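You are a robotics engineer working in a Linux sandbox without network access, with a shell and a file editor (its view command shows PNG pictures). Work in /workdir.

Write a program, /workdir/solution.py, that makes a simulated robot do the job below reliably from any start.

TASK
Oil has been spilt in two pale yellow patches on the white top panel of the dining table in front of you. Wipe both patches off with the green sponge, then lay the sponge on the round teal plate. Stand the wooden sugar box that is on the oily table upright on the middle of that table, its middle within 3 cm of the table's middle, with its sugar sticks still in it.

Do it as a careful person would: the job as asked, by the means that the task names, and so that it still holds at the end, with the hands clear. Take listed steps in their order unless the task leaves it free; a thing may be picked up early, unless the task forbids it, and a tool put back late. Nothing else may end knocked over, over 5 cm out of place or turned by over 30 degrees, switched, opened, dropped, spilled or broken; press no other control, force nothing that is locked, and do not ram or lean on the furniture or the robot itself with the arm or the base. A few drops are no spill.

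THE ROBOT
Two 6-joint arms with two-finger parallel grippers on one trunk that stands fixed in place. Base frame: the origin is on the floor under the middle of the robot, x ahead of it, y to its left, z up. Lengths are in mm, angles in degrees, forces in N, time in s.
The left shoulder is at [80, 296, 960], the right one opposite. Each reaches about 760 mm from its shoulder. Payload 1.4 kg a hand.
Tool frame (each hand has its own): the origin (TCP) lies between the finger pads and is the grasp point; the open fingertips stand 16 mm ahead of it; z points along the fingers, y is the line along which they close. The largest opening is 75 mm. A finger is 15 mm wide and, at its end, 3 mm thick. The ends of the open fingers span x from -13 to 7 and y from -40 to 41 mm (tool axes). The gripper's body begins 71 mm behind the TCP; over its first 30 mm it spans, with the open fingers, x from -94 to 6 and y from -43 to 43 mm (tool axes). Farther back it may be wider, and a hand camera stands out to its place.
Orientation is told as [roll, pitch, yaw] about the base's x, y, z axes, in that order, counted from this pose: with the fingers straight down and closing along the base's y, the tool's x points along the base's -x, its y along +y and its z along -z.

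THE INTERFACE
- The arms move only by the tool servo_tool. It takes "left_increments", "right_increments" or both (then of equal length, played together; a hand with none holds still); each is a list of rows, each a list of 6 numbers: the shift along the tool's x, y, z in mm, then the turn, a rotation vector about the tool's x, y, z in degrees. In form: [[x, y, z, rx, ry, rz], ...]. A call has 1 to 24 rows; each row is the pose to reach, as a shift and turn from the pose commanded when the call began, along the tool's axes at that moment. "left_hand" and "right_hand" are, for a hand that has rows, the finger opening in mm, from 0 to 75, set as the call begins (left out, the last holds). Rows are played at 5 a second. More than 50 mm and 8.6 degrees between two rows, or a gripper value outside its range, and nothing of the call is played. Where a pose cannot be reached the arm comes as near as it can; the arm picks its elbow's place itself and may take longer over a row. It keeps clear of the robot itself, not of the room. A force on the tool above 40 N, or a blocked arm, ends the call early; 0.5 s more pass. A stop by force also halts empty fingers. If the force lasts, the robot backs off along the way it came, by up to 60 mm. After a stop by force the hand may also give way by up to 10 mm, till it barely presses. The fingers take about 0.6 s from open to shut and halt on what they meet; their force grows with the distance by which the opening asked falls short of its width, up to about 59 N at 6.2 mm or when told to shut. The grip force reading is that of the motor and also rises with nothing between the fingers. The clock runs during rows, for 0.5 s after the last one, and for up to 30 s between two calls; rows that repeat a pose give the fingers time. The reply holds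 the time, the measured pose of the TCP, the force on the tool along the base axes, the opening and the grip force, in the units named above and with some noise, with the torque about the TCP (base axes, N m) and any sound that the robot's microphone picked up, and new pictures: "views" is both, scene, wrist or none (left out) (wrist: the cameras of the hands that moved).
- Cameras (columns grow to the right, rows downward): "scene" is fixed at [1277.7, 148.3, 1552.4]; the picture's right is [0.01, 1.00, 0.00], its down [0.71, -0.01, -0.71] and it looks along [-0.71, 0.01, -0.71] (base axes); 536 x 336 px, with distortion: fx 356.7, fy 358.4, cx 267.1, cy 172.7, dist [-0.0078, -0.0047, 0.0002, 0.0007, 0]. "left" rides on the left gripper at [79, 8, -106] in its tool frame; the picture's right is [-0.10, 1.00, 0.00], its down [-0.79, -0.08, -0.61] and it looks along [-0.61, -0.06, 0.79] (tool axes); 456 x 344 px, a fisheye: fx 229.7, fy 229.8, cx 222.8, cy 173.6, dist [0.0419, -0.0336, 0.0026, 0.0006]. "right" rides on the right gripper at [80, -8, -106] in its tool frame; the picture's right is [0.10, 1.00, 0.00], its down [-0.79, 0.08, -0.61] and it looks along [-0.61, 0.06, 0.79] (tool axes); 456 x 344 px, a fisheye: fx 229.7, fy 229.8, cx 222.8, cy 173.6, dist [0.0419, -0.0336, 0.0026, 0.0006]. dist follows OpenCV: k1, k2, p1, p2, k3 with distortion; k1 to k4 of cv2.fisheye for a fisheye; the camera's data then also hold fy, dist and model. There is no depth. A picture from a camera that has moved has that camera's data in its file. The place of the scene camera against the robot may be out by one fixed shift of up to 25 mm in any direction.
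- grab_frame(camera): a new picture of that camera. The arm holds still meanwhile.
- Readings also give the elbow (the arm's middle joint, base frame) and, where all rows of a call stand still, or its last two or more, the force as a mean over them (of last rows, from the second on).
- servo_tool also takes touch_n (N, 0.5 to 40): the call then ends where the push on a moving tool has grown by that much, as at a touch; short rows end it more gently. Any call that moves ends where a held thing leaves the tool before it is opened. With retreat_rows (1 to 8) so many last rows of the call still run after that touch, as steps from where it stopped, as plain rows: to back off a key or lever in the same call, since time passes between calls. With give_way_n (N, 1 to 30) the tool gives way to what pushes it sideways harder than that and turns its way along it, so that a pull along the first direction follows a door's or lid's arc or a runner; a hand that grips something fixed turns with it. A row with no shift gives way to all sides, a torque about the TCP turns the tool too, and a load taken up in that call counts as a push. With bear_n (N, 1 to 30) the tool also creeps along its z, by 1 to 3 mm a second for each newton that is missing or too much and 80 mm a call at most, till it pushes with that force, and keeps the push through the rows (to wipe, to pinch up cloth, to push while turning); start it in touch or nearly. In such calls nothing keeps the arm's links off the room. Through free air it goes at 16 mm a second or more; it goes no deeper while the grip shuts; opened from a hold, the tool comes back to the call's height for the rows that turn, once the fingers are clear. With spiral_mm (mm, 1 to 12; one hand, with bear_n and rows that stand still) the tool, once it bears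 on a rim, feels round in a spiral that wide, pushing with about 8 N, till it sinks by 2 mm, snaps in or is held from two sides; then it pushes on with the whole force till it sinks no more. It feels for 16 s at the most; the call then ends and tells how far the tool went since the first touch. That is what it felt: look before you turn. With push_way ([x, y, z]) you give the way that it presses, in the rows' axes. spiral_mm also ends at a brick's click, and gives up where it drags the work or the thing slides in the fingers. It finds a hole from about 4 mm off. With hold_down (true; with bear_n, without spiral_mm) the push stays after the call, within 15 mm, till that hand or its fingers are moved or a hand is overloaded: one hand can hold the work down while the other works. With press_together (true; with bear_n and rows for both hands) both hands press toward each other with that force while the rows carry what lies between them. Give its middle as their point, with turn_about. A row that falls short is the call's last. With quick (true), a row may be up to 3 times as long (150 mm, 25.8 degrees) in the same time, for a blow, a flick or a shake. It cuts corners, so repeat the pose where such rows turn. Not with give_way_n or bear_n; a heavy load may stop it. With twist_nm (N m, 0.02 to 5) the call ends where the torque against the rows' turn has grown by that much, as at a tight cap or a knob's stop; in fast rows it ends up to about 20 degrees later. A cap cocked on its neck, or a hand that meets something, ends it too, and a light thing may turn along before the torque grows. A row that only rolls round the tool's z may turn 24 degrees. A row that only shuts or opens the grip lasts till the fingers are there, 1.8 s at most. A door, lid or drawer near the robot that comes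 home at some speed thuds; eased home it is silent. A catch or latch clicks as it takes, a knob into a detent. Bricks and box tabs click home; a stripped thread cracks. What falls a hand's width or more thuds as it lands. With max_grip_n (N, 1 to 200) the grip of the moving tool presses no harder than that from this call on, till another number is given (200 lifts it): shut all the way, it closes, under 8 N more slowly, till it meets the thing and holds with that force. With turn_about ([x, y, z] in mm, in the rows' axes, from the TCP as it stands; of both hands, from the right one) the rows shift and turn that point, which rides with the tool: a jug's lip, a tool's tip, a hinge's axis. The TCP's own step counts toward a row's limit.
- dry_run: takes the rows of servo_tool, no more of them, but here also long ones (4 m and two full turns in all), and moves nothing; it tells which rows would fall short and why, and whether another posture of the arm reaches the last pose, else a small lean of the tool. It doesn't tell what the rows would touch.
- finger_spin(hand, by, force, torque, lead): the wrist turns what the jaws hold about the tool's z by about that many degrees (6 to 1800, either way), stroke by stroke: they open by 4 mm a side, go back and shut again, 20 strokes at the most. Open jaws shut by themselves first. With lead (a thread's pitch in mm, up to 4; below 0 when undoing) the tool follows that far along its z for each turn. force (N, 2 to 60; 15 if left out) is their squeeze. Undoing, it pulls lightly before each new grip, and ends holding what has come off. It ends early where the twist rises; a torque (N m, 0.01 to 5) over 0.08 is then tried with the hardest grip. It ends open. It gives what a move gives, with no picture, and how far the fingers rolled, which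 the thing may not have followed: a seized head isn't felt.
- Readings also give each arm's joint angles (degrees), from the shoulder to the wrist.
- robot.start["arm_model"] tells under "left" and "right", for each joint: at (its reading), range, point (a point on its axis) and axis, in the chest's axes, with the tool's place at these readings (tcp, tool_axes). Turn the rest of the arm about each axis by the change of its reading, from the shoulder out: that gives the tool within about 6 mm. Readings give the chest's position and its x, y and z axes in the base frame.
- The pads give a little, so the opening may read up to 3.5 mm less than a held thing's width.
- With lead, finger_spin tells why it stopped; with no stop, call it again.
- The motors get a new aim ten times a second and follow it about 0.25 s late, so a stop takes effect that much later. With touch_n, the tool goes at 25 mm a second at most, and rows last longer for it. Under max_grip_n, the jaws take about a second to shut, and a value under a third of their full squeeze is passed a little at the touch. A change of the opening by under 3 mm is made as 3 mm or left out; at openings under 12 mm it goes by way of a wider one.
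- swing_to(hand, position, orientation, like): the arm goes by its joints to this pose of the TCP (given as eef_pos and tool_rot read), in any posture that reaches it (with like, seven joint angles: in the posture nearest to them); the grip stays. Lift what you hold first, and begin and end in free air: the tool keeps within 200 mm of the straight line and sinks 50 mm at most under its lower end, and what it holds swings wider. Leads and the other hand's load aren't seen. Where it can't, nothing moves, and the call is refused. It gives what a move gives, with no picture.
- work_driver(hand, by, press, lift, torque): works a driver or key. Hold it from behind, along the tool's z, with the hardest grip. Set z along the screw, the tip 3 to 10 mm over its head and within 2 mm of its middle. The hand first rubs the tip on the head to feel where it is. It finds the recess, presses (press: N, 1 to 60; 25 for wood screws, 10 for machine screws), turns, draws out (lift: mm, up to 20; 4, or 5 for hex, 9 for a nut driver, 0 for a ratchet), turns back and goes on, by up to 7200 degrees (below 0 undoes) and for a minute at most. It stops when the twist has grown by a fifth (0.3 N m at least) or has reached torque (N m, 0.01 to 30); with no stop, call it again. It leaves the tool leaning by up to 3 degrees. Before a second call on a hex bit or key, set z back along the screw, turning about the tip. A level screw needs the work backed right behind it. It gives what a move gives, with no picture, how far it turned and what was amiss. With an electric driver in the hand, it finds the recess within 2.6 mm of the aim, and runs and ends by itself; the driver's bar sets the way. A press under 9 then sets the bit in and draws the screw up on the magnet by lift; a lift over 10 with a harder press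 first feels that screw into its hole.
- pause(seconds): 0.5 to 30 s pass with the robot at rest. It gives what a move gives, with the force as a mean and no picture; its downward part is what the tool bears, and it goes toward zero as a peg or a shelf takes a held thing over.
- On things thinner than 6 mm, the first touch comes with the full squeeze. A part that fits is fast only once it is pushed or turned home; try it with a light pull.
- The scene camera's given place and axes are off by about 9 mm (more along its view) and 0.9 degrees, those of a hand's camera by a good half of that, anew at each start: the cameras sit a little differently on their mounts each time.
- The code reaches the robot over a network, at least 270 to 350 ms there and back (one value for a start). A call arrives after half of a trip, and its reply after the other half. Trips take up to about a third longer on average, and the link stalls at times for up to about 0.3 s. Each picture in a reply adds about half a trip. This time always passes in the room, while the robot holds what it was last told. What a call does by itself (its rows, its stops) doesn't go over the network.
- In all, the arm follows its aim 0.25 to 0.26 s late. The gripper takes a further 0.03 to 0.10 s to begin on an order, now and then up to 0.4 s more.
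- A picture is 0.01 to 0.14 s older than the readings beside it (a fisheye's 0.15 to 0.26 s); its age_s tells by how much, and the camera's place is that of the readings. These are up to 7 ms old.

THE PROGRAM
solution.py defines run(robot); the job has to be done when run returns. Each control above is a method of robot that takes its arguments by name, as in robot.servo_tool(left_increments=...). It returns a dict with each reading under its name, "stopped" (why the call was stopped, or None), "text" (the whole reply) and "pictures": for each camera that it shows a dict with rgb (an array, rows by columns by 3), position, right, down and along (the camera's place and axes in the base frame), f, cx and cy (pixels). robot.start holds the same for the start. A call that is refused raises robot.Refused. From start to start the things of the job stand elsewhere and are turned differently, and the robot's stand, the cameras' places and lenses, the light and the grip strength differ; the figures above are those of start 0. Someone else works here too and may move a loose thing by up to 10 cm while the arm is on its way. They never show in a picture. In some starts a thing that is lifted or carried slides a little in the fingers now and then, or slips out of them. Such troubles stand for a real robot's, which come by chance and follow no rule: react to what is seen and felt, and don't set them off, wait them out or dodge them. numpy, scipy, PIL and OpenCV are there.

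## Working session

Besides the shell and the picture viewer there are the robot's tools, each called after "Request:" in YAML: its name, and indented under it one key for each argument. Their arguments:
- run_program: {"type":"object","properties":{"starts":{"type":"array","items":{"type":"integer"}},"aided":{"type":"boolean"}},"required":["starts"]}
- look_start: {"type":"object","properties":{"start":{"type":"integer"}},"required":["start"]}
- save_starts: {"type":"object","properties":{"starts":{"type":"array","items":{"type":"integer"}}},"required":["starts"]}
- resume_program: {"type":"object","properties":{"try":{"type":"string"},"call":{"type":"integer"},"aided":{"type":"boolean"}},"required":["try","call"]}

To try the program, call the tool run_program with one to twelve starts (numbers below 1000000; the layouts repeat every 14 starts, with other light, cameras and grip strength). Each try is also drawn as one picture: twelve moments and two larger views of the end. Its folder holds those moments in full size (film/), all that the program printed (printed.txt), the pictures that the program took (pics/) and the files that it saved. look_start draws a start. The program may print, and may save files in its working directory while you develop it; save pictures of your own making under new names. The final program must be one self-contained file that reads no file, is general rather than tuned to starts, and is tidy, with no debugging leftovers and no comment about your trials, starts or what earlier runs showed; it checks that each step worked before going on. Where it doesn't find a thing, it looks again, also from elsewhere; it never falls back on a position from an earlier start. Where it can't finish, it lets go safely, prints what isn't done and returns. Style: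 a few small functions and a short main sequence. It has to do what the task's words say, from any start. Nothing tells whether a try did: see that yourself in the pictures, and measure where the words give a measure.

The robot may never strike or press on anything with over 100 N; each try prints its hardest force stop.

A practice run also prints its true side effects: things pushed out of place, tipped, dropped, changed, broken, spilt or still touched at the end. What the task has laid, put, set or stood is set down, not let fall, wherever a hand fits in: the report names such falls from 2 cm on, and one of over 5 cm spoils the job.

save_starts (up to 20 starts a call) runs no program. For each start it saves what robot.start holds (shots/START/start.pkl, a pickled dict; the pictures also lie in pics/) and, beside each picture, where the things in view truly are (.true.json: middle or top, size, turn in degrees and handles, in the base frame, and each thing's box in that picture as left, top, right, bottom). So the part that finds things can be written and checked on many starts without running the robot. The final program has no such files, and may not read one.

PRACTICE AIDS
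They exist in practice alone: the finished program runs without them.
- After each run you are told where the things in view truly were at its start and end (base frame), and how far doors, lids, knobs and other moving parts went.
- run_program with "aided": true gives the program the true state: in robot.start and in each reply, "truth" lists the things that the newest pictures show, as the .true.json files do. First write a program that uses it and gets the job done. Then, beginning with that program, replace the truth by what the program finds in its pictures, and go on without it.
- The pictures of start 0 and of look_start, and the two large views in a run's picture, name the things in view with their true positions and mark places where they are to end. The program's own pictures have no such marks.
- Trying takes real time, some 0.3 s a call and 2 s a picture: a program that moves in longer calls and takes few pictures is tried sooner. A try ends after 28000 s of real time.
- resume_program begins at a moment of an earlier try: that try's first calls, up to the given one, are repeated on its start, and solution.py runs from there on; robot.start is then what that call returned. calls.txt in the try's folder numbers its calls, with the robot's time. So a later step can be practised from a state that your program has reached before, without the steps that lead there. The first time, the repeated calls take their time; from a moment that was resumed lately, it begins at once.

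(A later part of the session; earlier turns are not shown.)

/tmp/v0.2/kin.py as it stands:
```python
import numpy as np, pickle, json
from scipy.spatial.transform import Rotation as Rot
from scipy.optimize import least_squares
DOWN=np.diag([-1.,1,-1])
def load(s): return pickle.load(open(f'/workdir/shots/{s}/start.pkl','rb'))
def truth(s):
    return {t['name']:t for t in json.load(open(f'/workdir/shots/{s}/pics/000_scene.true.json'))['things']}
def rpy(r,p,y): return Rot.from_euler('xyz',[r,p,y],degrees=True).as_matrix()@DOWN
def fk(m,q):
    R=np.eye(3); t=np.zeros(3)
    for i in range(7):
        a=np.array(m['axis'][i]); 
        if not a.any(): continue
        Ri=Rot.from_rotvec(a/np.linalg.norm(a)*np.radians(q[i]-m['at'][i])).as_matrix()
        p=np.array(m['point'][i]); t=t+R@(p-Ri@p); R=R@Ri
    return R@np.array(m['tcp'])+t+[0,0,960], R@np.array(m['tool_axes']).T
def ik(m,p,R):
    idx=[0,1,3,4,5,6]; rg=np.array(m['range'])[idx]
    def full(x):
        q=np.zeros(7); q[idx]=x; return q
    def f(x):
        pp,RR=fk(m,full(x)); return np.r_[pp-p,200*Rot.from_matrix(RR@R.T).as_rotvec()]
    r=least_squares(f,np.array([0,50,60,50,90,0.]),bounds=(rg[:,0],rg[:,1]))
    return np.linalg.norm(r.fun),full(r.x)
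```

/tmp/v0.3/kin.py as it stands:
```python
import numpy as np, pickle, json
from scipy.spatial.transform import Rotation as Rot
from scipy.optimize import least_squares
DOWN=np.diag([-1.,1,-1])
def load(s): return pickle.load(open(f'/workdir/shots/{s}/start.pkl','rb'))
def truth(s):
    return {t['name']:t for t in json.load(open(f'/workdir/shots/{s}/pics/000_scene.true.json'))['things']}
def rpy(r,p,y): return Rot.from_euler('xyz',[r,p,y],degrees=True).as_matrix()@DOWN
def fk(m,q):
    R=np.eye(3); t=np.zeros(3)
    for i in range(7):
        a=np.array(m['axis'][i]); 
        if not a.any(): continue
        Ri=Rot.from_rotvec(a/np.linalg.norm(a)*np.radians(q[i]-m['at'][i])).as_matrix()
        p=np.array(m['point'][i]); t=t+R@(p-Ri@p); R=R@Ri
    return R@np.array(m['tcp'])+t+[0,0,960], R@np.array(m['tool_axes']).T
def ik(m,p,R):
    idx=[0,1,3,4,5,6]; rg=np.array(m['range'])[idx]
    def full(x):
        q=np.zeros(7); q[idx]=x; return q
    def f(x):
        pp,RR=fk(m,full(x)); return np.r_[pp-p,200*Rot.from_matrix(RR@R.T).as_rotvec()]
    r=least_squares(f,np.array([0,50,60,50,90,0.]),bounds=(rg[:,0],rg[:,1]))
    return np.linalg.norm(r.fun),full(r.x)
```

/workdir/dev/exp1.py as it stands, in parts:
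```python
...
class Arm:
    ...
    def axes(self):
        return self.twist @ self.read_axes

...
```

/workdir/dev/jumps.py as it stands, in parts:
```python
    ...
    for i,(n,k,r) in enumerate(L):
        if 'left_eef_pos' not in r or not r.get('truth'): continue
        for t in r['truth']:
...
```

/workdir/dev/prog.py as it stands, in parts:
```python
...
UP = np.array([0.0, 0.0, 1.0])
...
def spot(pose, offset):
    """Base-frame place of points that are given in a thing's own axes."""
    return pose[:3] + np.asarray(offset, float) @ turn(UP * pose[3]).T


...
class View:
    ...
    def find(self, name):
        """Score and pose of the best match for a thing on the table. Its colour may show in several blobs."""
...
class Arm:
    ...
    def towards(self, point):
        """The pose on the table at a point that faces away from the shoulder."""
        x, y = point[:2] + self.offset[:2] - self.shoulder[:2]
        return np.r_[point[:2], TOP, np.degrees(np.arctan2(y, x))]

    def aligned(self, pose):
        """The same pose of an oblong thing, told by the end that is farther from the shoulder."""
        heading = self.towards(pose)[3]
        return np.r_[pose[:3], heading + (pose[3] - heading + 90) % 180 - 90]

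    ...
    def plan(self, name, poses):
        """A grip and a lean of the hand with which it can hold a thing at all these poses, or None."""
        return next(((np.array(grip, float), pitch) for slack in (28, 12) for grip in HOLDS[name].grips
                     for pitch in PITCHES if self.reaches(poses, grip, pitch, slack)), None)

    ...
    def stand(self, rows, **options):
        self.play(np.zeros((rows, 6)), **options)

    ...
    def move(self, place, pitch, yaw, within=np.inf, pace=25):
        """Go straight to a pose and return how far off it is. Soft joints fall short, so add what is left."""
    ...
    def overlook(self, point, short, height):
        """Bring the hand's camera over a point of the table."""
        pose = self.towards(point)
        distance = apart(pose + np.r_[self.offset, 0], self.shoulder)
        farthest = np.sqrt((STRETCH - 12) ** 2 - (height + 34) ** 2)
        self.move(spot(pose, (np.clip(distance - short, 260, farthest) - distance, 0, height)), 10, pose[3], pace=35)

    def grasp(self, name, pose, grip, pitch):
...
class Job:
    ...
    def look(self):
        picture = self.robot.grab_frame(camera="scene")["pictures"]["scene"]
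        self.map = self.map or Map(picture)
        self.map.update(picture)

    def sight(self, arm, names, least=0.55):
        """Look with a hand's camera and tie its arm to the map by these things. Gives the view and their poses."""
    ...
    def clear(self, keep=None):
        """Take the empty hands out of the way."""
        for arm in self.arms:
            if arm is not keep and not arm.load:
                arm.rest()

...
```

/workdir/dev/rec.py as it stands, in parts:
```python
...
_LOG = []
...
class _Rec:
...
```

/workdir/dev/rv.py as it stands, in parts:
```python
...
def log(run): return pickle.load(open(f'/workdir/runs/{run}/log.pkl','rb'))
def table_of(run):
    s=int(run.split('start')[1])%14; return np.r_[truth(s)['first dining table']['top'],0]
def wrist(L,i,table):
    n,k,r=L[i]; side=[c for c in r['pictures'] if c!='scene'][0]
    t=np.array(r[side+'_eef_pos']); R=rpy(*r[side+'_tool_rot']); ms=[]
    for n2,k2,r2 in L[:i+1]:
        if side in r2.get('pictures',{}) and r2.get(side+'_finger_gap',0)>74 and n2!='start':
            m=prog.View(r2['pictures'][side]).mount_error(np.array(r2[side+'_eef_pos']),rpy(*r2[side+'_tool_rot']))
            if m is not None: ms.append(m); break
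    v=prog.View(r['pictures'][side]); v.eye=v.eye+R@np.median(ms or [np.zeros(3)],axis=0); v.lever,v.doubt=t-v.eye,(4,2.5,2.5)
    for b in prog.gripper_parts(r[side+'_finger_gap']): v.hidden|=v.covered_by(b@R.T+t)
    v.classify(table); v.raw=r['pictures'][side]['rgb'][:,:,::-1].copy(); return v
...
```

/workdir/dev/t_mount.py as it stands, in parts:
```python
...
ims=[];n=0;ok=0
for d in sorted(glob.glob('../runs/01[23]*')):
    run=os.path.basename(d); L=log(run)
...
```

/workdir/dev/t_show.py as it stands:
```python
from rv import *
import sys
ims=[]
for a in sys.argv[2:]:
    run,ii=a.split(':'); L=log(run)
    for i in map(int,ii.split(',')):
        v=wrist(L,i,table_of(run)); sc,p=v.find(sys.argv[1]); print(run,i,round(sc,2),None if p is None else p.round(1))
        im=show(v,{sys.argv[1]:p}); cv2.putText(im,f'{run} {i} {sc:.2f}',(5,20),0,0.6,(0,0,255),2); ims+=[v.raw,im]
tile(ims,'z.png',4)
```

View /workdir/dev/z.png

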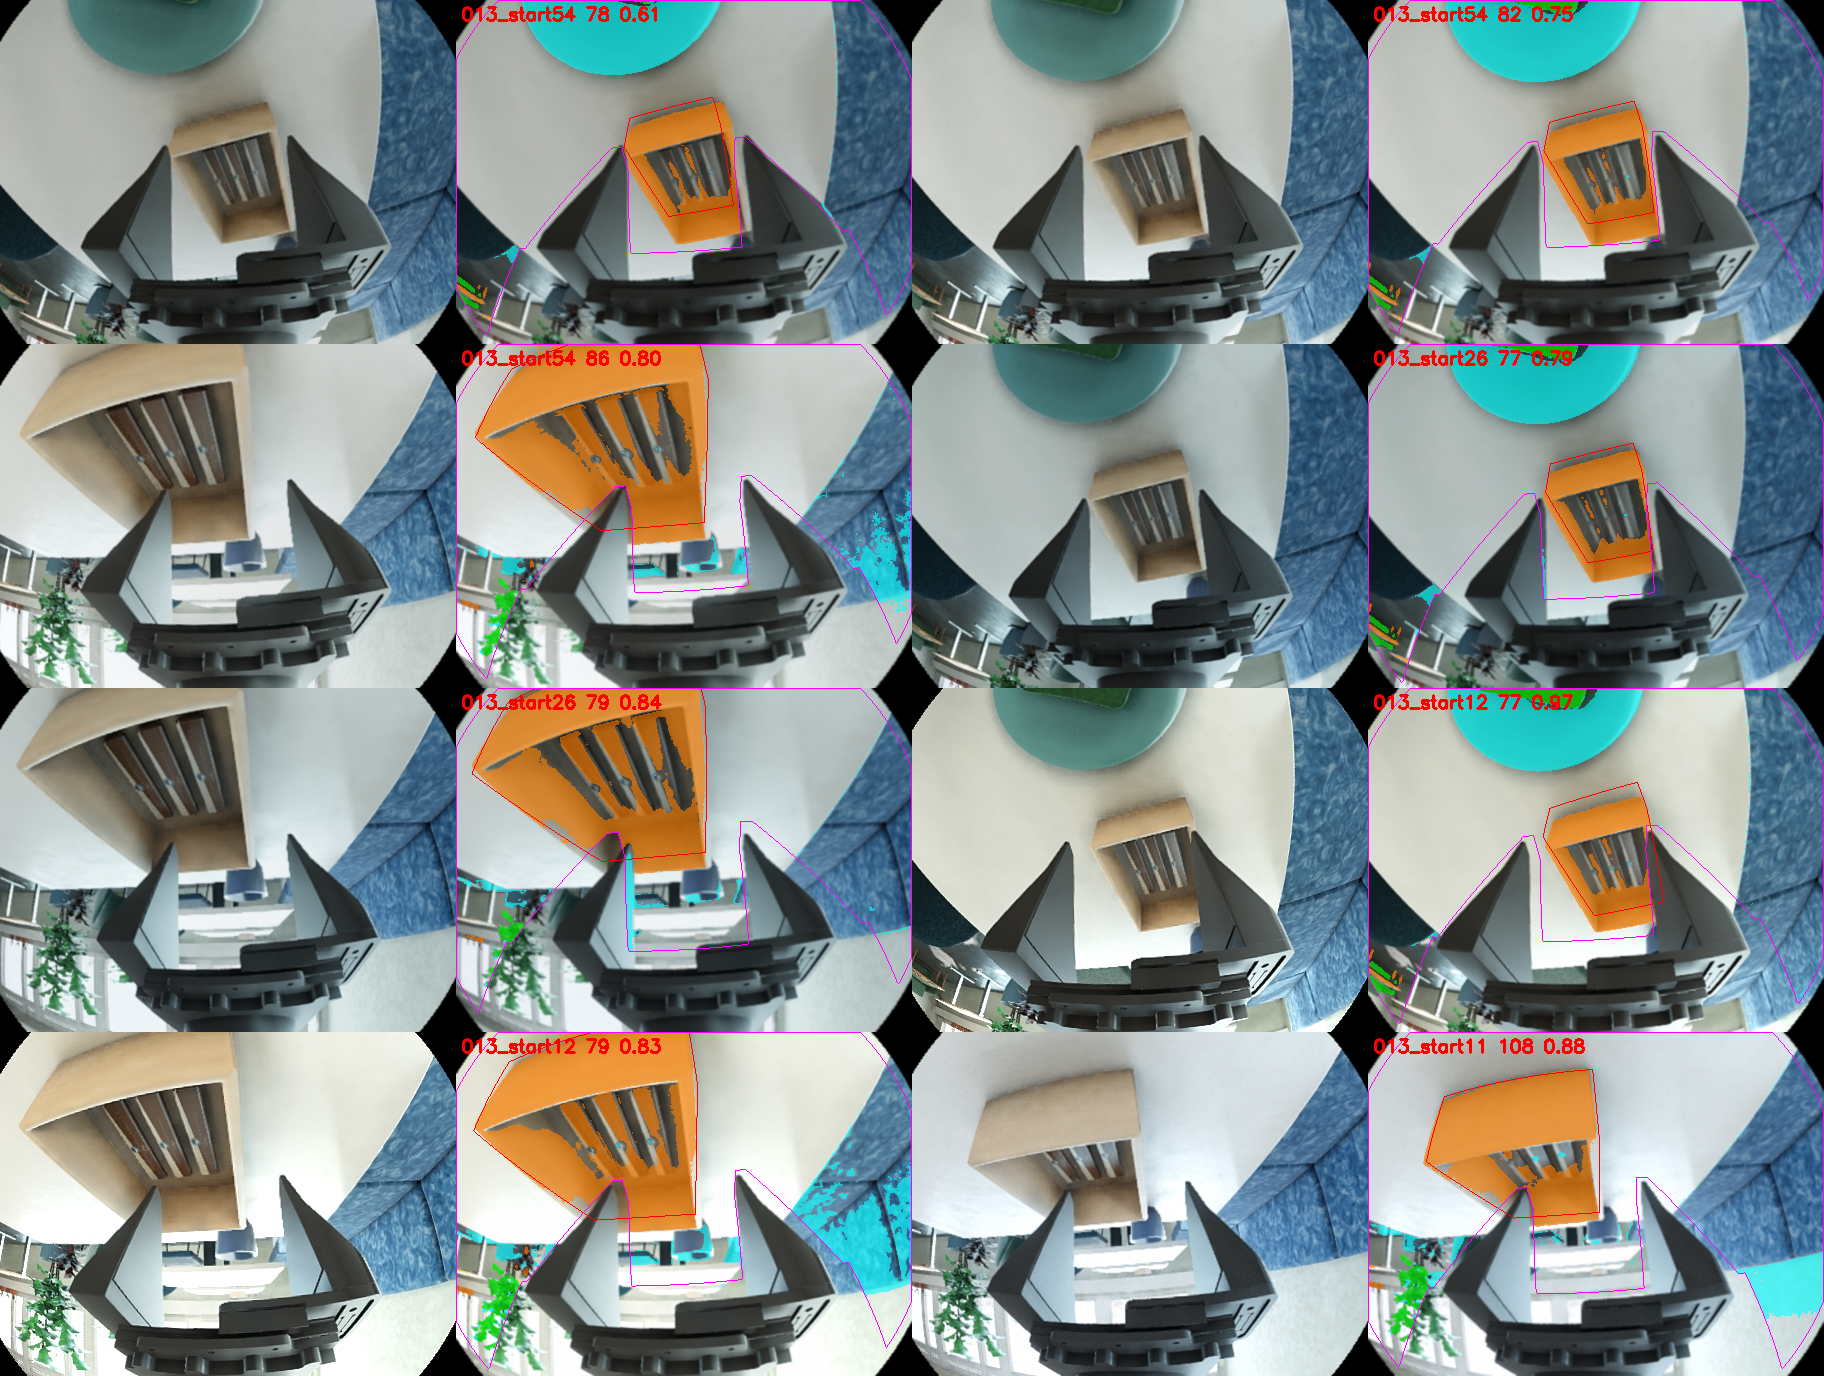

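```bash
cd /workdir/dev; cat geo.py | head -40; python - <<'EOF'
from geo import *
for s in range(14):
    t=truth(s)
    print(s,{k:(v.get('size'),v.get('turn')) for k,v in t.items() if 'box' in k or 'sponge' in k or 'plate' in k})
print(truth(12))
EOF
```

```text
import numpy as np, cv2, pickle
from kin import *
def camR(p): 
    R=np.array([p['right'],p['down'],p['along']]).T
    u,_,vt=np.linalg.svd(R); return u@vt
def project(p,P,R=None,t=None):
    R=camR(p) if R is None else R; t=p['position'] if t is None else t
    c=(np.asarray(P,float)-t)@R; k=p['dist']
    if p['model']=='fisheye':
        r=np.hypot(c[...,0],c[...,1])+1e-9; th=np.arctan2(r,c[...,2])
        d=th*(1+k[0]*th**2+k[1]*th**4+k[2]*th**6+k[3]*th**8); x=c[...,0]/r*d; y=c[...,1]/r*d
        bad=th>1.3
    else:
        a=c[...,0]/c[...,2]; b=c[...,1]/c[...,2]; r2=a*a+b*b; g=1+k[0]*r2+k[1]*r2**2+k[4]*r2**3
        x=a*g+2*k[2]*a*b+k[3]*(r2+2*a*a); y=b*g+k[2]*(r2+2*b*b)+2*k[3]*a*b; bad=(c[...,2]<=0)|(r2>2)
    uv=np.stack([p['cx']+p['f']*x,p['cy']+p['fy']*y],-1); uv[bad]=np.nan
    return uv
def rect(c,size,yaw,z,n=40):
    a=np.radians(yaw); ex=np.array([np.cos(a),np.sin(a),0]); ey=np.array([-np.sin(a),np.cos(a),0])
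    C=[np.array([c[0],c[1],z])+sx*size[0]/2*ex+sy*size[1]/2*ey for sx,sy in((1,1),(-1,1),(-1,-1),(1,-1),(1,1))]
    return np.vstack([np.linspace(C[i],C[i+1],n) for i in range(4)])
def wire(T):
    W=[]
    t=T['first dining table']; W.append(rect(t['top'],(690,680),t['yaw'],750,120))
    if 'wooden sugar box' in T:
        b=T['wooden sugar box']; W+=[rect(b['centre'],b['size'],b['yaw'],z) for z in b['foot_top_z']]
    if 'sponge' in T:
        s=T['sponge']; c=np.array(s['corners']); d=c[0]-c[1]; W+=[rect(s['centre'],(90,60),np.degrees(np.arctan2(d[1],d[0])),s['centre'][2]+z,20) for z in(-16,16)]
    if 'teal plate' in T:
        a=np.linspace(0,6.28,100); c=T['teal plate']['centre']; W.append(np.c_[c[0]+95*np.cos(a),c[1]+95*np.sin(a),a*0+766])
    return np.vstack(W)
def draw(p,pts,S=1,im=None,col=(0,0,255)):
    if im is None: im=cv2.resize(p['rgb'][:,:,::-1],None,fx=S,fy=S,interpolation=cv2.INTER_CUBIC).copy()
    for u,v in pts:
        if np.isfinite(u) and abs(u)<2000 and abs(v)<2000: cv2.circle(im,(int(round((u+.5)*S-.5)),int(round((v+.5)*S-.5))),0 if S<2 else 1,col,-1)
    return im
def tile(ims,out,n=3):
    h=max(i.shape[0] for i in ims); w=max(i.shape[1] for i in ims)
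    ims=[cv2.copyMakeBorder(i,0,h-i.shape[0],0,w-i.shape[1],0) for i in ims]
    while len(ims)%n: ims.append(np.zeros_like(ims[0]))
0 {'sponge': (None, None), 'teal plate': ([190.0, 190.0, 16.0], None), 'wooden sugar box': ([170.0, 110.0, 55.0], None)}
1 {'sponge': (None, None), 'teal plate': ([190.0, 190.0, 16.0], None), 'wooden sugar box': ([170.0, 110.0, 55.0], None)}
2 {'sponge': (None, None), 'teal plate': ([190.0, 190.0, 16.0], None), 'wooden sugar box': ([170.0, 110.0, 55.0], None)}
3 {'sponge': (None, None), 'teal plate': ([190.0, 190.0, 16.0], None), 'wooden sugar box': ([170.0, 110.0, 55.0], None)}
4 {'sponge': (None, None), 'teal plate': ([190.0, 190.0, 16.0], None), 'wooden sugar box': ([170.0, 110.0, 55.0], None)}
5 {'sponge': (None, None), 'teal plate': ([190.0, 190.0, 16.0], None), 'wooden sugar box': ([170.0, 110.0, 55.0], None)}
6 {'sponge': (None, None), 'teal plate': ([190.0, 190.0, 16.0], None), 'wooden sugar box': ([170.0, 110.0, 55.0], None)}
7 {'sponge': (None, None), 'teal plate': ([190.0, 190.0, 16.0], None), 'wooden sugar box': ([170.0, 110.0, 55.0], None)}
8 {'sponge': (None, None), 'teal plate': ([190.0, 190.0, 16.0], None), 'wooden sugar box': ([170.0, 110.0, 55.0], None)}
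9 {'sponge': (None, None), 'teal plate': ([190.0, 190.0, 16.0], None), 'wooden sugar box': ([170.0, 110.0, 55.0], None)}
10 {'sponge': (None, None), 'teal plate': ([190.0, 190.0, 16.0], None), 'wooden sugar box': ([170.0, 110.0, 55.0], None)}
11 {'sponge': (None, None), 'teal plate': ([190.0, 190.0, 16.0], None), 'wooden sugar box': ([170.0, 110.0, 55.0], None)}
12 {'sponge': (None, None), 'teal plate': ([190.0, 190.0, 16.0], None), 'wooden sugar box': ([170.0, 110.0, 55.0], None)}
13 {'sponge': (None, None), 'teal plate': ([190.0, 190.0, 16.0], None), 'wooden sugar box': ([170.0, 110.0, 55.0], None)}
{'sponge': {'name': 'sponge', 'centre': [450.0, -150.0, 766.0], 'corners': [[495.0, -120.0, 753.0], [405.0, -120.0, 753.0], [405.0, -180.0, 753.0], [495.0, -180.0, 753.0]], 'top_z': 782.0, 'box': [183, 164, 213, 198]}, 'teal plate': {'name': 'teal plate', 'centre': [398.0, 176.0, 758.0], 'size': [190.0, 190.0, 16.0], 'yaw': 92.0, 'tilt': 0, 'foot_top_z': [750.0, 766.0], 'box': [281, 134, 352, 174]}, 'wooden sugar box': {'name': 'wooden sugar box', 'centre': [640.0, 180.0, 777.0], 'size': [170.0, 110.0, 55.0], 'yaw': 0.0, 'tilt': 0, 'foot_top_z': [750.0, 805.0], 'box': [317, 171, 393, 242]}, 'first dining table': {'name': 'first dining table', 'top': [605.0, 40.0, 750.0], 'size': [640.0, 620.0], 'yaw': 0.0}, 'sugar stick': {'name': 'sugar stick', 'centre': [640.0, 205.0, 759.0], 'size': [100.0, 17.0, 6.0], 'yaw': 0.0, 'tilt': 0, 'foot_top_z': [756.0, 762.0], 'box': [350, 195, 370, 219]}}
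```

```bash
cd /workdir/dev; cat > t_tilt.py <<'EOF'
from rv import *
import sys,glob,os
np.set_printoptions(suppress=True,linewidth=200)
last={}
rf=prog.robust_fit
def spy(e,s,w):
    x=rf(e,s,w); last.setdefault('all',[]).append(x); return x
prog.robust_fit=spy
for d in sorted(glob.glob('../runs/01[23]*')):
    run=os.path.basename(d); L=log(run); s=int(run.split('start')[1])%14; T=truth(s)
    for i,(nm,k,r) in enumerate(L):
        if nm!='start' and 'left' in r.get('pictures',{}) and i>70:
            t=np.array(r['left_eef_pos'])
            b=np.array(T['wooden sugar box']['centre'])
            if np.linalg.norm(t[:2]-b[:2])>200 or t[2]>940: continue
            v=wrist(L,i,table_of(run)); last.clear(); sc,p=v.find('box')
            if p is None: continue
            # the winning fit
            xs=last['all']; x=min(xs,key=lambda x:abs(750+x[2]-p[2]))
            print(run,i,t.round(),r['left_tool_rot'],round(sc,2),'err',(p-np.r_[b[:2],750,0]).round(1),'tilt',x[4:].round(1))
EOF
python t_tilt.py
```

```text
012_start2 101 [542. 212. 915.] [0.0, -10.7, -10.6] 0.92 err [-5.   8.2 -2.3  2.3] tilt [ 3.1  0.7 -0.6]
012_start2 104 [664. 244. 830.] [0.0, -38.0, 2.3] 0.31 err [-62.5  -2.4  -0.7   0.9] tilt [-0.2 -2.1 -0. ]
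012_start4 75 [534. 178. 904.] [-0.1, -10.2, -15.0] 0.92 err [-4.6 -3.5 -3.1 -4.2] tilt [ 1.1  0.9 -0.7]
012_start4 78 [659. 192. 824.] [0.1, -37.9, -4.3] 0.51 err [-57.2   1.   -3.4  -3.4] tilt [-2.6 -2.3 -0.2]
012_start5 78 [536. 200. 907.] [0.2, -10.5, -11.7] 0.97 err [-3.2  0.4  0.7 -1.4] tilt [-0.6 -0.9 -0.1]
012_start5 81 [579. 238. 826.] [0.1, -29.8, -1.4] 0.77 err [-0.3  0.5 -2.7 -3.2] tilt [-0.5 -1.1 -0.2]
012_start6 77 [494. 162. 904.] [-0.1, -10.3, -17.9] 0.97 err [ 3.7  7.  -2.2  6.6] tilt [ 1.6  0.1 -0.6]
012_start6 80 [513. 194. 831.] [-0.2, -25.3, 6.9] 0.83 err [ 9.   6.6 -1.5  6.2] tilt [ 2.6  0.9 -0.5]
012_start7 75 [542. 198. 910.] [0.0, -10.9, -12.3] 0.95 err [-2.6  2.2 -2.3 -0. ] tilt [-0.2 -2.1 -0.4]
012_start7 77 [633. 221. 826.] [0.3, -33.5, -0.9] 0.54 err [-9.5 -1.4 -4.1 -1.4] tilt [-1.7 -1.4 -0.2]
012_start8 79 [544. 256. 904.] [-0.2, -10.4, -5.3] 0.96 err [-2.2 -0.3 -2.2  0.6] tilt [ 0.4  0.8 -0.6]
012_start8 81 [639. 294. 830.] [0.4, -34.0, 0.1] 0.66 err [ 6.  -0.7 -5.3 -1.3] tilt [-0.8 -2.6 -0.6]
013_start10 116 [544. 226. 911.] [-0.3, -10.4, -9.1] 0.97 err [ 0.4  0.3 -1.5  1. ] tilt [ 0.8 -1.1 -0.3]
013_start10 120 [603. 265. 828.] [0.0, -29.8, 1.1] 0.57 err [-3.4 -1.5  0.8 -1.1] tilt [-1.7 -0.6 -0. ]
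013_start11 106 [539. 184. 912.] [0.0, -10.8, -13.9] 0.97 err [ 17.  -12.2   5.9   1.2] tilt [0.2 6.1 0.8]
013_start11 108 [624. 208. 841.] [0.1, -37.3, 0.7] 0.88 err [ 7.4 -2.6  4.1 -1.4] tilt [ 1.5 -0.2 -0.3]
013_start12 77 [520. 178. 901.] [-0.4, -8.6, -14.1] 0.97 err [  4.1 -14.6   6.6  -0.8] tilt [0.1 6.8 0.7]
013_start12 79 [629. 215. 837.] [-0.4, -33.8, -1.3] 0.83 err [ 3.9 -9.5  9.6 -2.8] tilt [0.9 2.3 0.4]
013_start14 105 [544. 229. 916.] [0.0, -11.4, -8.6] 0.98 err [ 2.  -1.2 -0.4  1.2] tilt [-0.2  0.9 -0.2]
013_start14 108 [595. 274. 828.] [0.2, -24.7, 1.4] 0.86 err [ 3.7  0.9 -1.2  0.9] tilt [ 0.9  1.7 -0.5]
013_start15 78 [533. 174. 906.] [-0.1, -10.4, -15.0] 0.88 err [-11.8  -8.6   1.9   0.7] tilt [-0.7  0.6 -0.1]
013_start15 81 [573. 207. 829.] [0.1, -29.9, 0.8] 0.67 err [ -5.7 -10.4   1.5  -0.9] tilt [-1.1  0.3 -0.1]
013_start26 77 [540. 184. 910.] [0.5, -11.9, -14.0] 0.79 err [ 42.2 -17.3   2.1  -3.4] tilt [2.4 3.5 0.4]
013_start26 79 [651. 215. 841.] [-0.1, -37.4, -3.9] 0.84 err [29.  -3.3  3.3 -2.4] tilt [1.  2.4 0. ]
013_start28 102 [545. 227. 919.] [0.0, -11.4, -8.9] 0.97 err [ 0.9 -2.  -1.   1.1] tilt [-0.4  1.2 -0.3]
013_start28 106 [594. 273. 832.] [0.0, -25.5, 1.4] 0.8 err [ 3.5  1.8 -2.4 -0.5] tilt [ 2.3  1.3 -0.5]
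013_start38 96 [546. 228. 918.] [-0.3, -11.2, -8.9] 0.98 err [ 0.2  0.4 -1.5  0.9] tilt [ 0.4 -1.8 -0.3]
013_start38 100 [605. 265. 832.] [0.1, -30.2, 1.0] 0.76 err [-7.6 -4.5  3.6  0.2] tilt [-4.5 -2.   0.2]
013_start45 100 [547. 275. 904.] [-0.1, -10.4, -3.3] 0.95 err [-8.7  1.7  1.8  0.3] tilt [ 1.   2.1 -0. ]
013_start45 102 [636. 321. 826.] [0.5, -37.8, 0.3] 0.64 err [-2.4  6.8 -3.8 -1.7] tilt [ 2.1 -5.8 -0.1]
013_start52 96 [546. 226. 910.] [-0.4, -10.6, -8.8] 0.96 err [-0.8 -0.2 -2.   0.8] tilt [ 0.8 -0.7 -0.4]
013_start52 99 [603. 265. 825.] [0.1, -29.7, 0.8] 0.56 err [-1.5 -1.1 -1.8 -2.2] tilt [-0.3 -0.9 -0.1]
013_start54 78 [548. 184. 908.] [0.9, -13.2, -14.1] 0.61 err [ 49.  -27.9   1.8  -4. ] tilt [3.  3.3 0.3]
013_start54 82 [533. 184. 904.] [0.2, -10.3, -14.0] 0.75 err [ 34.2 -22.4   2.7  -3.5] tilt [2.1 4.1 0.4]
013_start54 86 [635. 214. 832.] [0.2, -33.8, -3.4] 0.8 err [ 9.4 -6.6  5.5 -2.7] tilt [0.9 1.  0.1]
013_start9 78 [526. 151. 905.] [0.0, -10.8, -18.3] 0.91 err [-10.7  -4.9   3.4  -3. ] tilt [0.8 1.7 0. ]
013_start9 80 [597. 176. 822.] [0.1, -29.2, -2.9] 0.73 err [-8.3 -5.4  4.7 -4.2] tilt [-2.3  0.9  0.2]
```

```bash
cd /workdir/dev; python t_show.py box 012_start2:104 012_start4:78 012_start7:77 013_start10:120 013_start45:102 013_start52:99 013_start15:81 013_start9:80
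```

```text
012_start2 104 0.31 [649.5 180.6 749.3   0.9]
012_start4 78 0.51 [622.8 142.  746.6  -3.4]
012_start7 77 0.54 [649.5 164.6 745.9  -1.4]
013_start10 120 0.57 [622.6 210.5 750.8  -1.1]
013_start45 102 0.64 [676.6 279.8 746.2  -1.7]
013_start52 99 0.56 [624.5 210.9 748.2  -2.2]
013_start15 81 0.67 [600.3 153.6 751.5  -0.9]
013_start9 80 0.73 [609.7 122.6 754.7  -4.2]
```

View /workdir/dev/z.png

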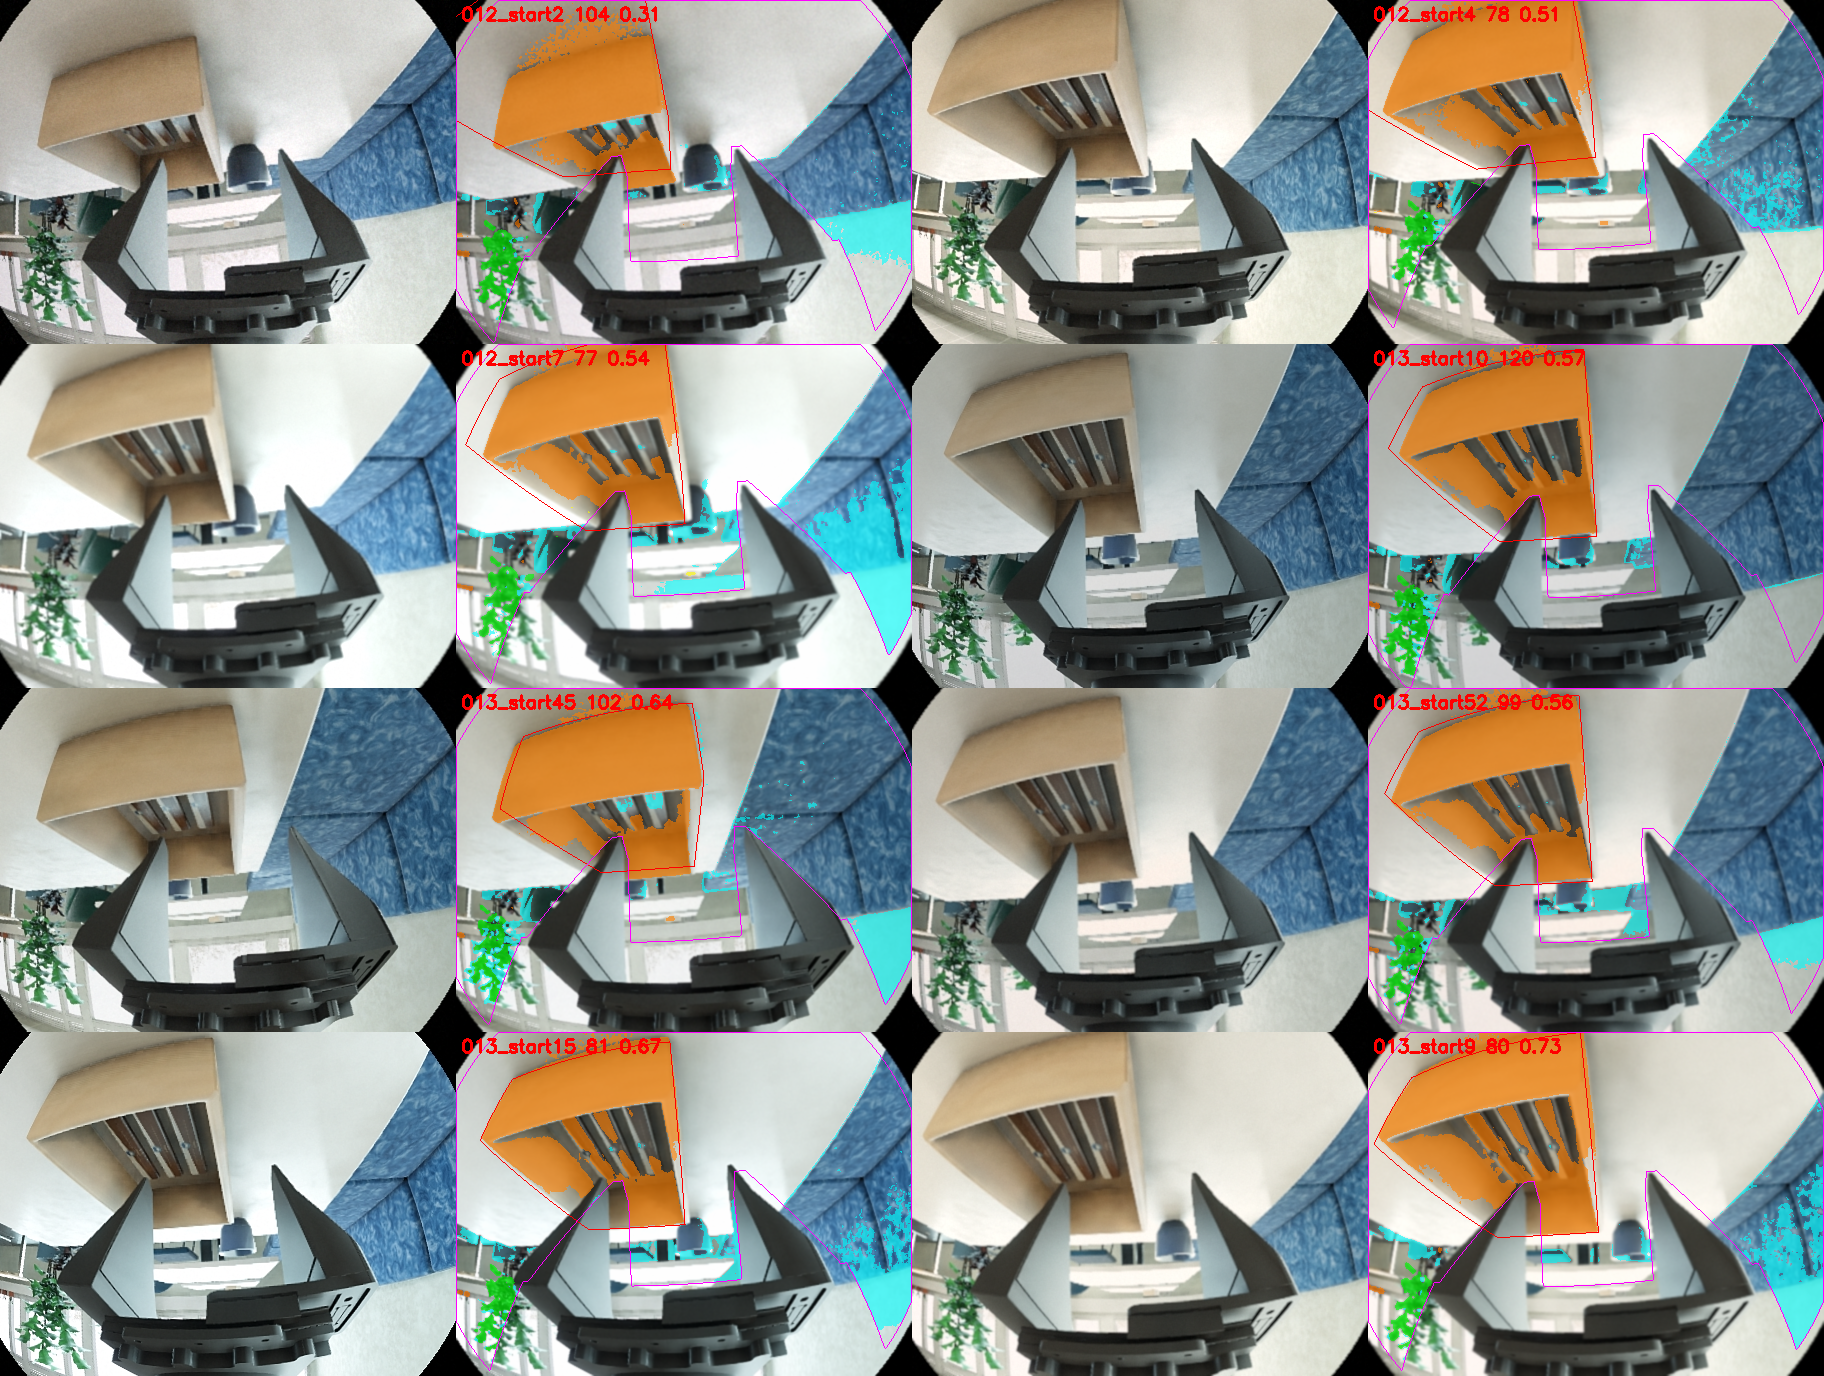

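```bash
cd /workdir/dev; cat jumps.py; cat > exp2.py <<'EOF'


def run(robot):
    _LOG.clear()
    robot = _Rec(robot)
    try:
        job = Job(robot)
        job.look()
        for arm, name in ((job.right, "sponge"), (job.left, "box")):
            job.clear(arm)
            for short in (30, 90):
                arm.overlook(job.map.things[name], short, 150)
                rough = job.sight(arm, [name], 0.3)[1].get(name, job.map.things[name])
            job.map.things[name] = rough = arm.aligned(rough)
            wishes = [[job.map.table]] if name == "box" else [[arm.towards(job.map.table[:2] + (-8, -110))], []]
            grip, pitch = next(filter(None, (arm.plan(name, [rough, *poses]) for poses in wishes)))
            for hover in ((-30, 0, 95), (-20, 0, 68), (-10, 0, 42)):
                arm.move(spot(rough, grip + hover), pitch, rough[3], 6)
                print("## look", name, hover)
                pose = arm.aligned(job.sight(arm, [name], 0.8)[1].get(name, job.map.things[name]))
            press = dict(bear_n=1.5, push_way=(arm.axes.T @ -UP).round(3).tolist())
            if name == "sponge":
                for up in (30, 14, 0):
                    arm.move(spot(pose, grip + UP * up), pitch, pose[3], 3, 8)
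                print("## touch")
                arm.stand(10, **press)
                arm.stand(6, **press)
                arm.move(arm.place + UP * 60, pitch, pose[3], 8, 10)
                arm.move(arm.place + UP * 80, pitch, pose[3])
            else:
                arm.stand(5, gap=10)
                for at in ((0, 28, 42), (0, 28, 10), (0, 28, -10)):
                    arm.move(spot(pose, grip + at), pitch, pose[3], 4, 8)
                print("## touch")
                arm.stand(10, **press)
                arm.stand(6, **press)
                arm.move(spot(pose, grip + (0, 28, 50)), pitch, pose[3], 6, 10)
                arm.stand(5, gap=50)
                print("## grasp")
                arm.grasp(name, pose, grip + UP * 8, pitch)
                arm.stand(1, views="both")
                arm.stand(5, gap=40)
                arm.load = None
                arm.move(arm.place + UP * 60, pitch, pose[3], 8, 10)
    except Exception:
        print(_tb.format_exc())
    finally:
        _pickle.dump(_LOG, open("log.pkl", "wb"))
        print(" " * 1500 + "end")
EOF
cat prog.py rec.py exp2.py > ../solution.py
```

```text
from rv import *
import sys
for run in sys.argv[1:]:
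    run=run.rstrip('/').split('/')[-1]; L=log(run); last={}; out=[]; rel={}
    for i,(n,k,r) in enumerate(L):
        if 'left_eef_pos' not in r or not r.get('truth'): continue
        for t in r['truth']:
            nm=t['name']
            if nm not in ('sponge','teal plate','wooden sugar box','espresso cup'): continue
            c=np.array(t['centre']); held=None
            for s in ('left','right'):
                d=c-r[s+'_eef_pos']
                if r[s+'_finger_gap']<60 and np.linalg.norm(d)<(45 if nm=='sponge' else 100) and nm in('sponge','wooden sugar box'): held=(s,d)
            if held:
                if nm in rel and abs(held[1][2]-rel[nm])>7 and 'bear_n' not in k: out.append(f"{i}:slide {nm[-6:]} {held[1][2]-rel[nm]:.0f} z{c[2]:.0f} gap{r[held[0]+'_finger_gap']}"); rel[nm]=held[1][2]
                rel.setdefault(nm,held[1][2]-(3 if nm=='sponge' else 0))
            else:
                if nm in last and np.linalg.norm(c-last[nm])>(12 if nm in rel else 3): out.append(f"{i}:MOVED {nm[-6:]}{last[nm].astype(int).tolist()}>{c.astype(int).tolist()}")
                rel.pop(nm,None)
            last[nm]=c
    print(run,*out)
```

Request:
run_program:
  starts: [12,11]
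  aided: true

```text
start 12: the program ran to its end; ended at 90 s after 53 calls; force stops 0; side effects: spare sponge was laid on the spill, not wiped over it; picture: runs/014_start12/film.png
truly, at the start (base frame, mm): sponge middle [450.0, -150.0, 766.0]; teal plate middle [398.0, 176.0, 758.0], turned 92.0 degrees; wooden sugar box middle [640.0, 180.0, 777.0], turned 0.0 degrees; first dining table top [605.0, 40.0, 750.0], turned 0.0 degrees; sugar stick middle [640.0, 155.0, 759.0], turned 0.0 degrees; sugar stick middle [640.0, 180.0, 759.0], turned 0.0 degrees; sugar stick middle [640.0, 205.0, 759.0], turned 0.0 degrees
truly, at the end (base frame, mm): sponge middle [450.0, -150.0, 766.0]; teal plate middle [398.0, 176.0, 758.0], turned 92.0 degrees; wooden sugar box middle [641.0, 179.0, 777.0], turned 1.0 degrees; first dining table top [605.0, 40.0, 750.0], turned 0.0 degrees; sugar stick middle [641.0, 205.0, 759.0], turned 2.0 degrees; sugar stick middle [641.0, 180.0, 759.0], turned 1.0 degrees; sugar stick middle [642.0, 155.0, 759.0], turned 1.0 degrees; espresso cup middle [850.0, 220.0, 778.0], turned 0.0 degrees
5] [-0.3, -34.2, 0.1] F[6.3, -0.9, -0.3] gap 49.6 0.0N   
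  44 t75.5 l n1 [620.8 243.4 838.5] [-0.4, -34.1, 0.5] F[7.9, -0.3, 0.6] gap 49.6 0.0N   
  45 t77.1 l n4 [627.8 242.  821.9] [-0.1, -35.2, 0.7] F[-4.9, 2.0, 1.7] gap 49.6 0.0N   
  46 t78.3 l n2 [625.5 243.3 806.2] [0.2, -33.9, 0.2] F[-7.6, 0.2, 1.1] gap 49.6 0.1N   
  47 t79.3 l n1 [627.2 243.6 809.6] [0.2, -34.2, 0.3] F[-8.3, 0.6, 0.0] gap 49.6 0.2N   
  48 t80.7 l n3 [628.5 243.1 793.7] [-0.3, -33.5, 0.4] F[-4.0, 0.4, -0.7] gap 49.6 0.0N   
  49 t83.5 l n8 [630.  242.6 795.1] [-0.3, -33.8, 0.4] F[-3.3, 0.9, 1.1] gap 5.7 55.8N 0 {'max_grip_n': 200} 
  50 t84.5 l n1 [630.  242.6 795.1] [-0.3, -33.8, 0.4] F[-3.3, 0.1, 1.4] gap 5.7 55.7N  {'views': 'both'} 
  51 t86.8 l n5 [630.  242.2 795.2] [-0.2, -33.7, 0.3] F[-8.3, 0.5, 1.2] gap 39.7 0.0N 40  
  52 t89.1 l n7 [627.3 241.4 837.8] [0.1, -32.4, 0.0] F[8.9, -1.5, -1.9] gap 39.7 0.0N   
  53 t90.3 l n2 [631.  242.9 857.9] [0.0, -34.5, 0.4] F[9.4, -1.7, -0.2] gap 39.7 0.1N   
                                                                                                                                                                                                                                                                                                                                                                                                                                                                                                                                                                                                                                                                                                                                                                                                                                                                                                                                                                                                                                                                                                                                                                                                                                                                                                                                                                                                                                                                                                                      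                                      end

start 11: the program ran to its end; ended at 99 s after 57 calls; force stops 0; side effects: spare sponge was laid on the spill, not wiped over it; picture: runs/014_start11/film.png
truly, at the start (base frame, mm): sponge middle [388.0, -77.0, 766.0]; teal plate middle [395.0, 261.0, 758.0], turned -14.0 degrees; wooden sugar box middle [674.0, 167.0, 777.0], turned 0.0 degrees; first dining table top [655.0, 40.0, 750.0], turned 0.0 degrees; sugar stick middle [674.0, 192.0, 759.0], turned 0.0 degrees; sugar stick middle [674.0, 167.0, 759.0], turned 0.0 degrees; sugar stick middle [674.0, 142.0, 759.0], turned 0.0 degrees
truly, at the end (base frame, mm): sponge middle [387.0, -78.0, 766.0]; teal plate middle [395.0, 261.0, 758.0], turned -14.0 degrees; wooden sugar box middle [674.0, 164.0, 777.0], turned -1.0 degrees; first dining table top [655.0, 40.0, 750.0], turned 0.0 degrees; sugar stick middle [674.0, 191.0, 759.0], turned -1.0 degrees; sugar stick middle [674.0, 166.0, 759.0], turned -2.0 degrees; sugar stick middle [673.0, 141.0, 759.0], turned 0.0 degrees; espresso cup middle [900.0, 220.0, 778.0], turned 0.0 degrees
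 -38.2, -1.2] F[-12.9, 2.2, 0.4] gap 49.5 0.1N   
  48 t84.6 l n1 [662.7 221.3 809.5] [-0.1, -38.2, -1.2] F[1.8, -1.3, 0.3] gap 49.5 0.2N   
  49 t86.1 l n3 [663.  220.9 799.4] [-0.2, -38.5, -1.2] F[-1.3, 0.1, 3.2] gap 49.5 0.1N   
  50 t87.1 l n1 [660.7 222.8 791.5] [0.2, -37.6, -1.6] F[3.1, -1.1, 0.1] gap 49.5 0.0N   
  51 t88.2 l n1 [660.5 221.4 792.9] [0.3, -37.5, -1.8] F[-9.4, 2.1, 1.2] gap 49.5 0.1N   
  52 t89.3 l n1 [663.9 221.3 795.7] [0.2, -38.0, -1.5] F[-5.6, 1.1, 1.6] gap 49.5 0.1N   
  53 t92.1 l n8 [665.9 219.4 797. ] [-0.7, -38.5, -0.9] F[0.8, 0.2, 2.1] gap 5.6 58.9N 0 {'max_grip_n': 200} 
  54 t93.2 l n1 [665.9 219.4 797. ] [-0.7, -38.5, -0.9] F[0.2, -1.1, 0.5] gap 5.6 59.7N  {'views': 'both'} 
  55 t95.7 l n5 [665.4 219.5 796.7] [-0.5, -38.4, -1.1] F[-3.8, -0.2, 0.1] gap 39.6 0.0N 40  
  56 t98.0 l n7 [664.4 219.2 841.9] [0.0, -36.9, -1.3] F[1.2, -0.6, -1.8] gap 39.6 0.1N   
  57 t99.2 l n2 [665.3 219.3 853.3] [0.2, -37.4, -1.3] F[6.1, -1.1, -2.1] gap 39.6 0.1N   
                                                                                                                                                                                                                                                                                                                                                                                                                                                                                                                                                                                                                                                                                                                                                                                                                                                                                                                                                                                                                                                                                                                                                                                                                                                                                                                                                                                                                                                            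                                                                                                end
```

```bash
cd /workdir; for r in runs/014*; do echo $r; grep -v "scene " $r/printed.txt | cut -c1-170 | grep -E -A2 "wrist|## touch|mount" | grep -E "wrist|offset|bear|mount"; done
```

```text
runs/014_start11
    mount left [3.5 5.9 0.7]
    mount right [-3.  -1.4 -0.6]
    [4] wrist sponge [390.3 -67.5 754.1   9.5] score 0.97
    offset right [-15.2   6.9   4.1]
    mount right [-2.6 -1.4 -1. ]
    [6] wrist sponge [402.3 -72.3 752.1   9.5] score 0.97
    offset right [-18.3   9.    6.2]
    mount right [-2.8 -1.1 -0.1]
    [8] wrist sponge [407.2 -75.4 755.5   8.9] score 0.95
    offset right [-16.6   7.9  11.7]
    mount right [-2.6 -1.1 -0.3]
    [10] wrist sponge [403.9 -76.3 750.    8.6] score 0.95
    offset right [-18.2   6.   11.7]
    mount right [-2.7 -1.2 -0.1]
    [12] wrist sponge [405.  -74.3 747.3   8.8] score 0.92
    offset right [-18.6   6.1   9. ]
  18 t29.9 r n10 [397.1 -75.6 763.7] [0.1, -38.2, 8.7] F[-1.9, 0.0, 5.5] gap 74.9 0.0N  {'bear_n': 1.5} 
  19 t32.0 r n6 [397.1 -75.7 763.7] [0.1, -38.2, 8.7] F[-1.5, -0.7, 6.8] gap 74.9 0.0N  {'bear_n': 1.5} 
    [25] wrist box [676.  163.6 750.3  -0.5] score 0.94
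    offset left [-15.   -4.1   0.3]
    [27] wrist box [691.9 166.3 749.8  -0. ] score 0.96
    offset left [-14.6  -5.1   0. ]
    [30] wrist box [695.8 170.9 756.1  -1.2] score 0.92
    offset left [-10.5  -2.3   6.2]
    [33] wrist box [688.8 168.5 749.   -1.3] score 0.90
    offset left [-13.5  -1.9   5.2]
    [35] wrist box [696.1 164.7 748.8  -1.3] score 0.81
    offset left [-9.3 -5.3  4. ]
  40 t71.2 l n10 [665.8 250.9 770.3] [0.1, -37.9, -1.6] F[-3.1, -0.3, 5.6] gap 9.2 0.1N  {'bear_n': 1.5} 
  41 t73.3 l n6 [665.8 250.7 770.2] [0.1, -37.9, -1.6] F[-2.7, -0.9, 5.3] gap 9.2 0.1N  {'bear_n': 1.5} 
runs/014_start12
    mount left [-2.5  2.2  5.7]
    mount right [-12.1  -1.9   8.5]
    [4] wrist sponge [ 445.6 -148.4  752.     2.4] score 0.96
    offset right [-7.3 -8.3  2. ]
    mount right [-11.6  -2.2   8.3]
    [6] wrist sponge [ 453.6 -139.8  751.     1.9] score 0.95
    offset right [-6.7 -7.9  3. ]
    mount right [-11.3  -1.7   8.9]
    [8] wrist sponge [ 457.8 -143.9  751.3    2.9] score 0.96
    offset right [ -2.7 -11.6   4.4]
    mount right [-11.1  -1.7   8.8]
    [10] wrist sponge [ 452.9 -141.9  748.5    2.6] score 0.95
    offset right [ -2.7 -13.5   2.8]
    mount right [-11.4  -2.3   8.7]
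    [12] wrist sponge [ 451.1 -139.4  747.2    2.8] score 0.93
    offset right [ -4.7 -12.8   0.1]
  17 t28.1 r n10 [ 443.8 -140.6  763. ] [-0.1, -29.6, 3.0] F[-1.7, 0.9, 4.5] gap 75.0 0.1N  {'bear_n': 1.5} 
  18 t30.1 r n6 [ 443.7 -140.5  763. ] [-0.1, -29.7, 3.0] F[-1.6, -0.7, 4.8] gap 75.0 0.0N  {'bear_n': 1.5} 
    [24] wrist box [685.  168.  751.5  -2.2] score 0.67
    offset left [ 43.8 -22.6   1.5]
    [26] wrist box [605.7 189.7 754.   -1.6] score 0.95
    offset left [  7.8 -24.    5.5]
    [28] wrist box [619.1 200.2 743.4  -2. ] score 0.68
    offset left [  7.8 -24.    5.5]
    [31] wrist box [640.8 198.4 752.3  -2.5] score 0.85
    offset left [  7.8 -16.4   7.8]
    [33] wrist box [642.2 187.  752.8  -2.5] score 0.75
    offset left [  7.8 -16.4   7.8]
  39 t66.1 l n10 [632.4 272.5 772.6] [0.2, -34.4, 0.2] F[-3.3, 0.0, 4.7] gap 9.0 0.1N  {'bear_n': 1.5} 
  40 t68.3 l n6 [632.4 272.7 772.5] [0.2, -34.4, 0.2] F[-3.4, -0.8, 5.3] gap 9.0 0.0N  {'bear_n': 1.5} 
```

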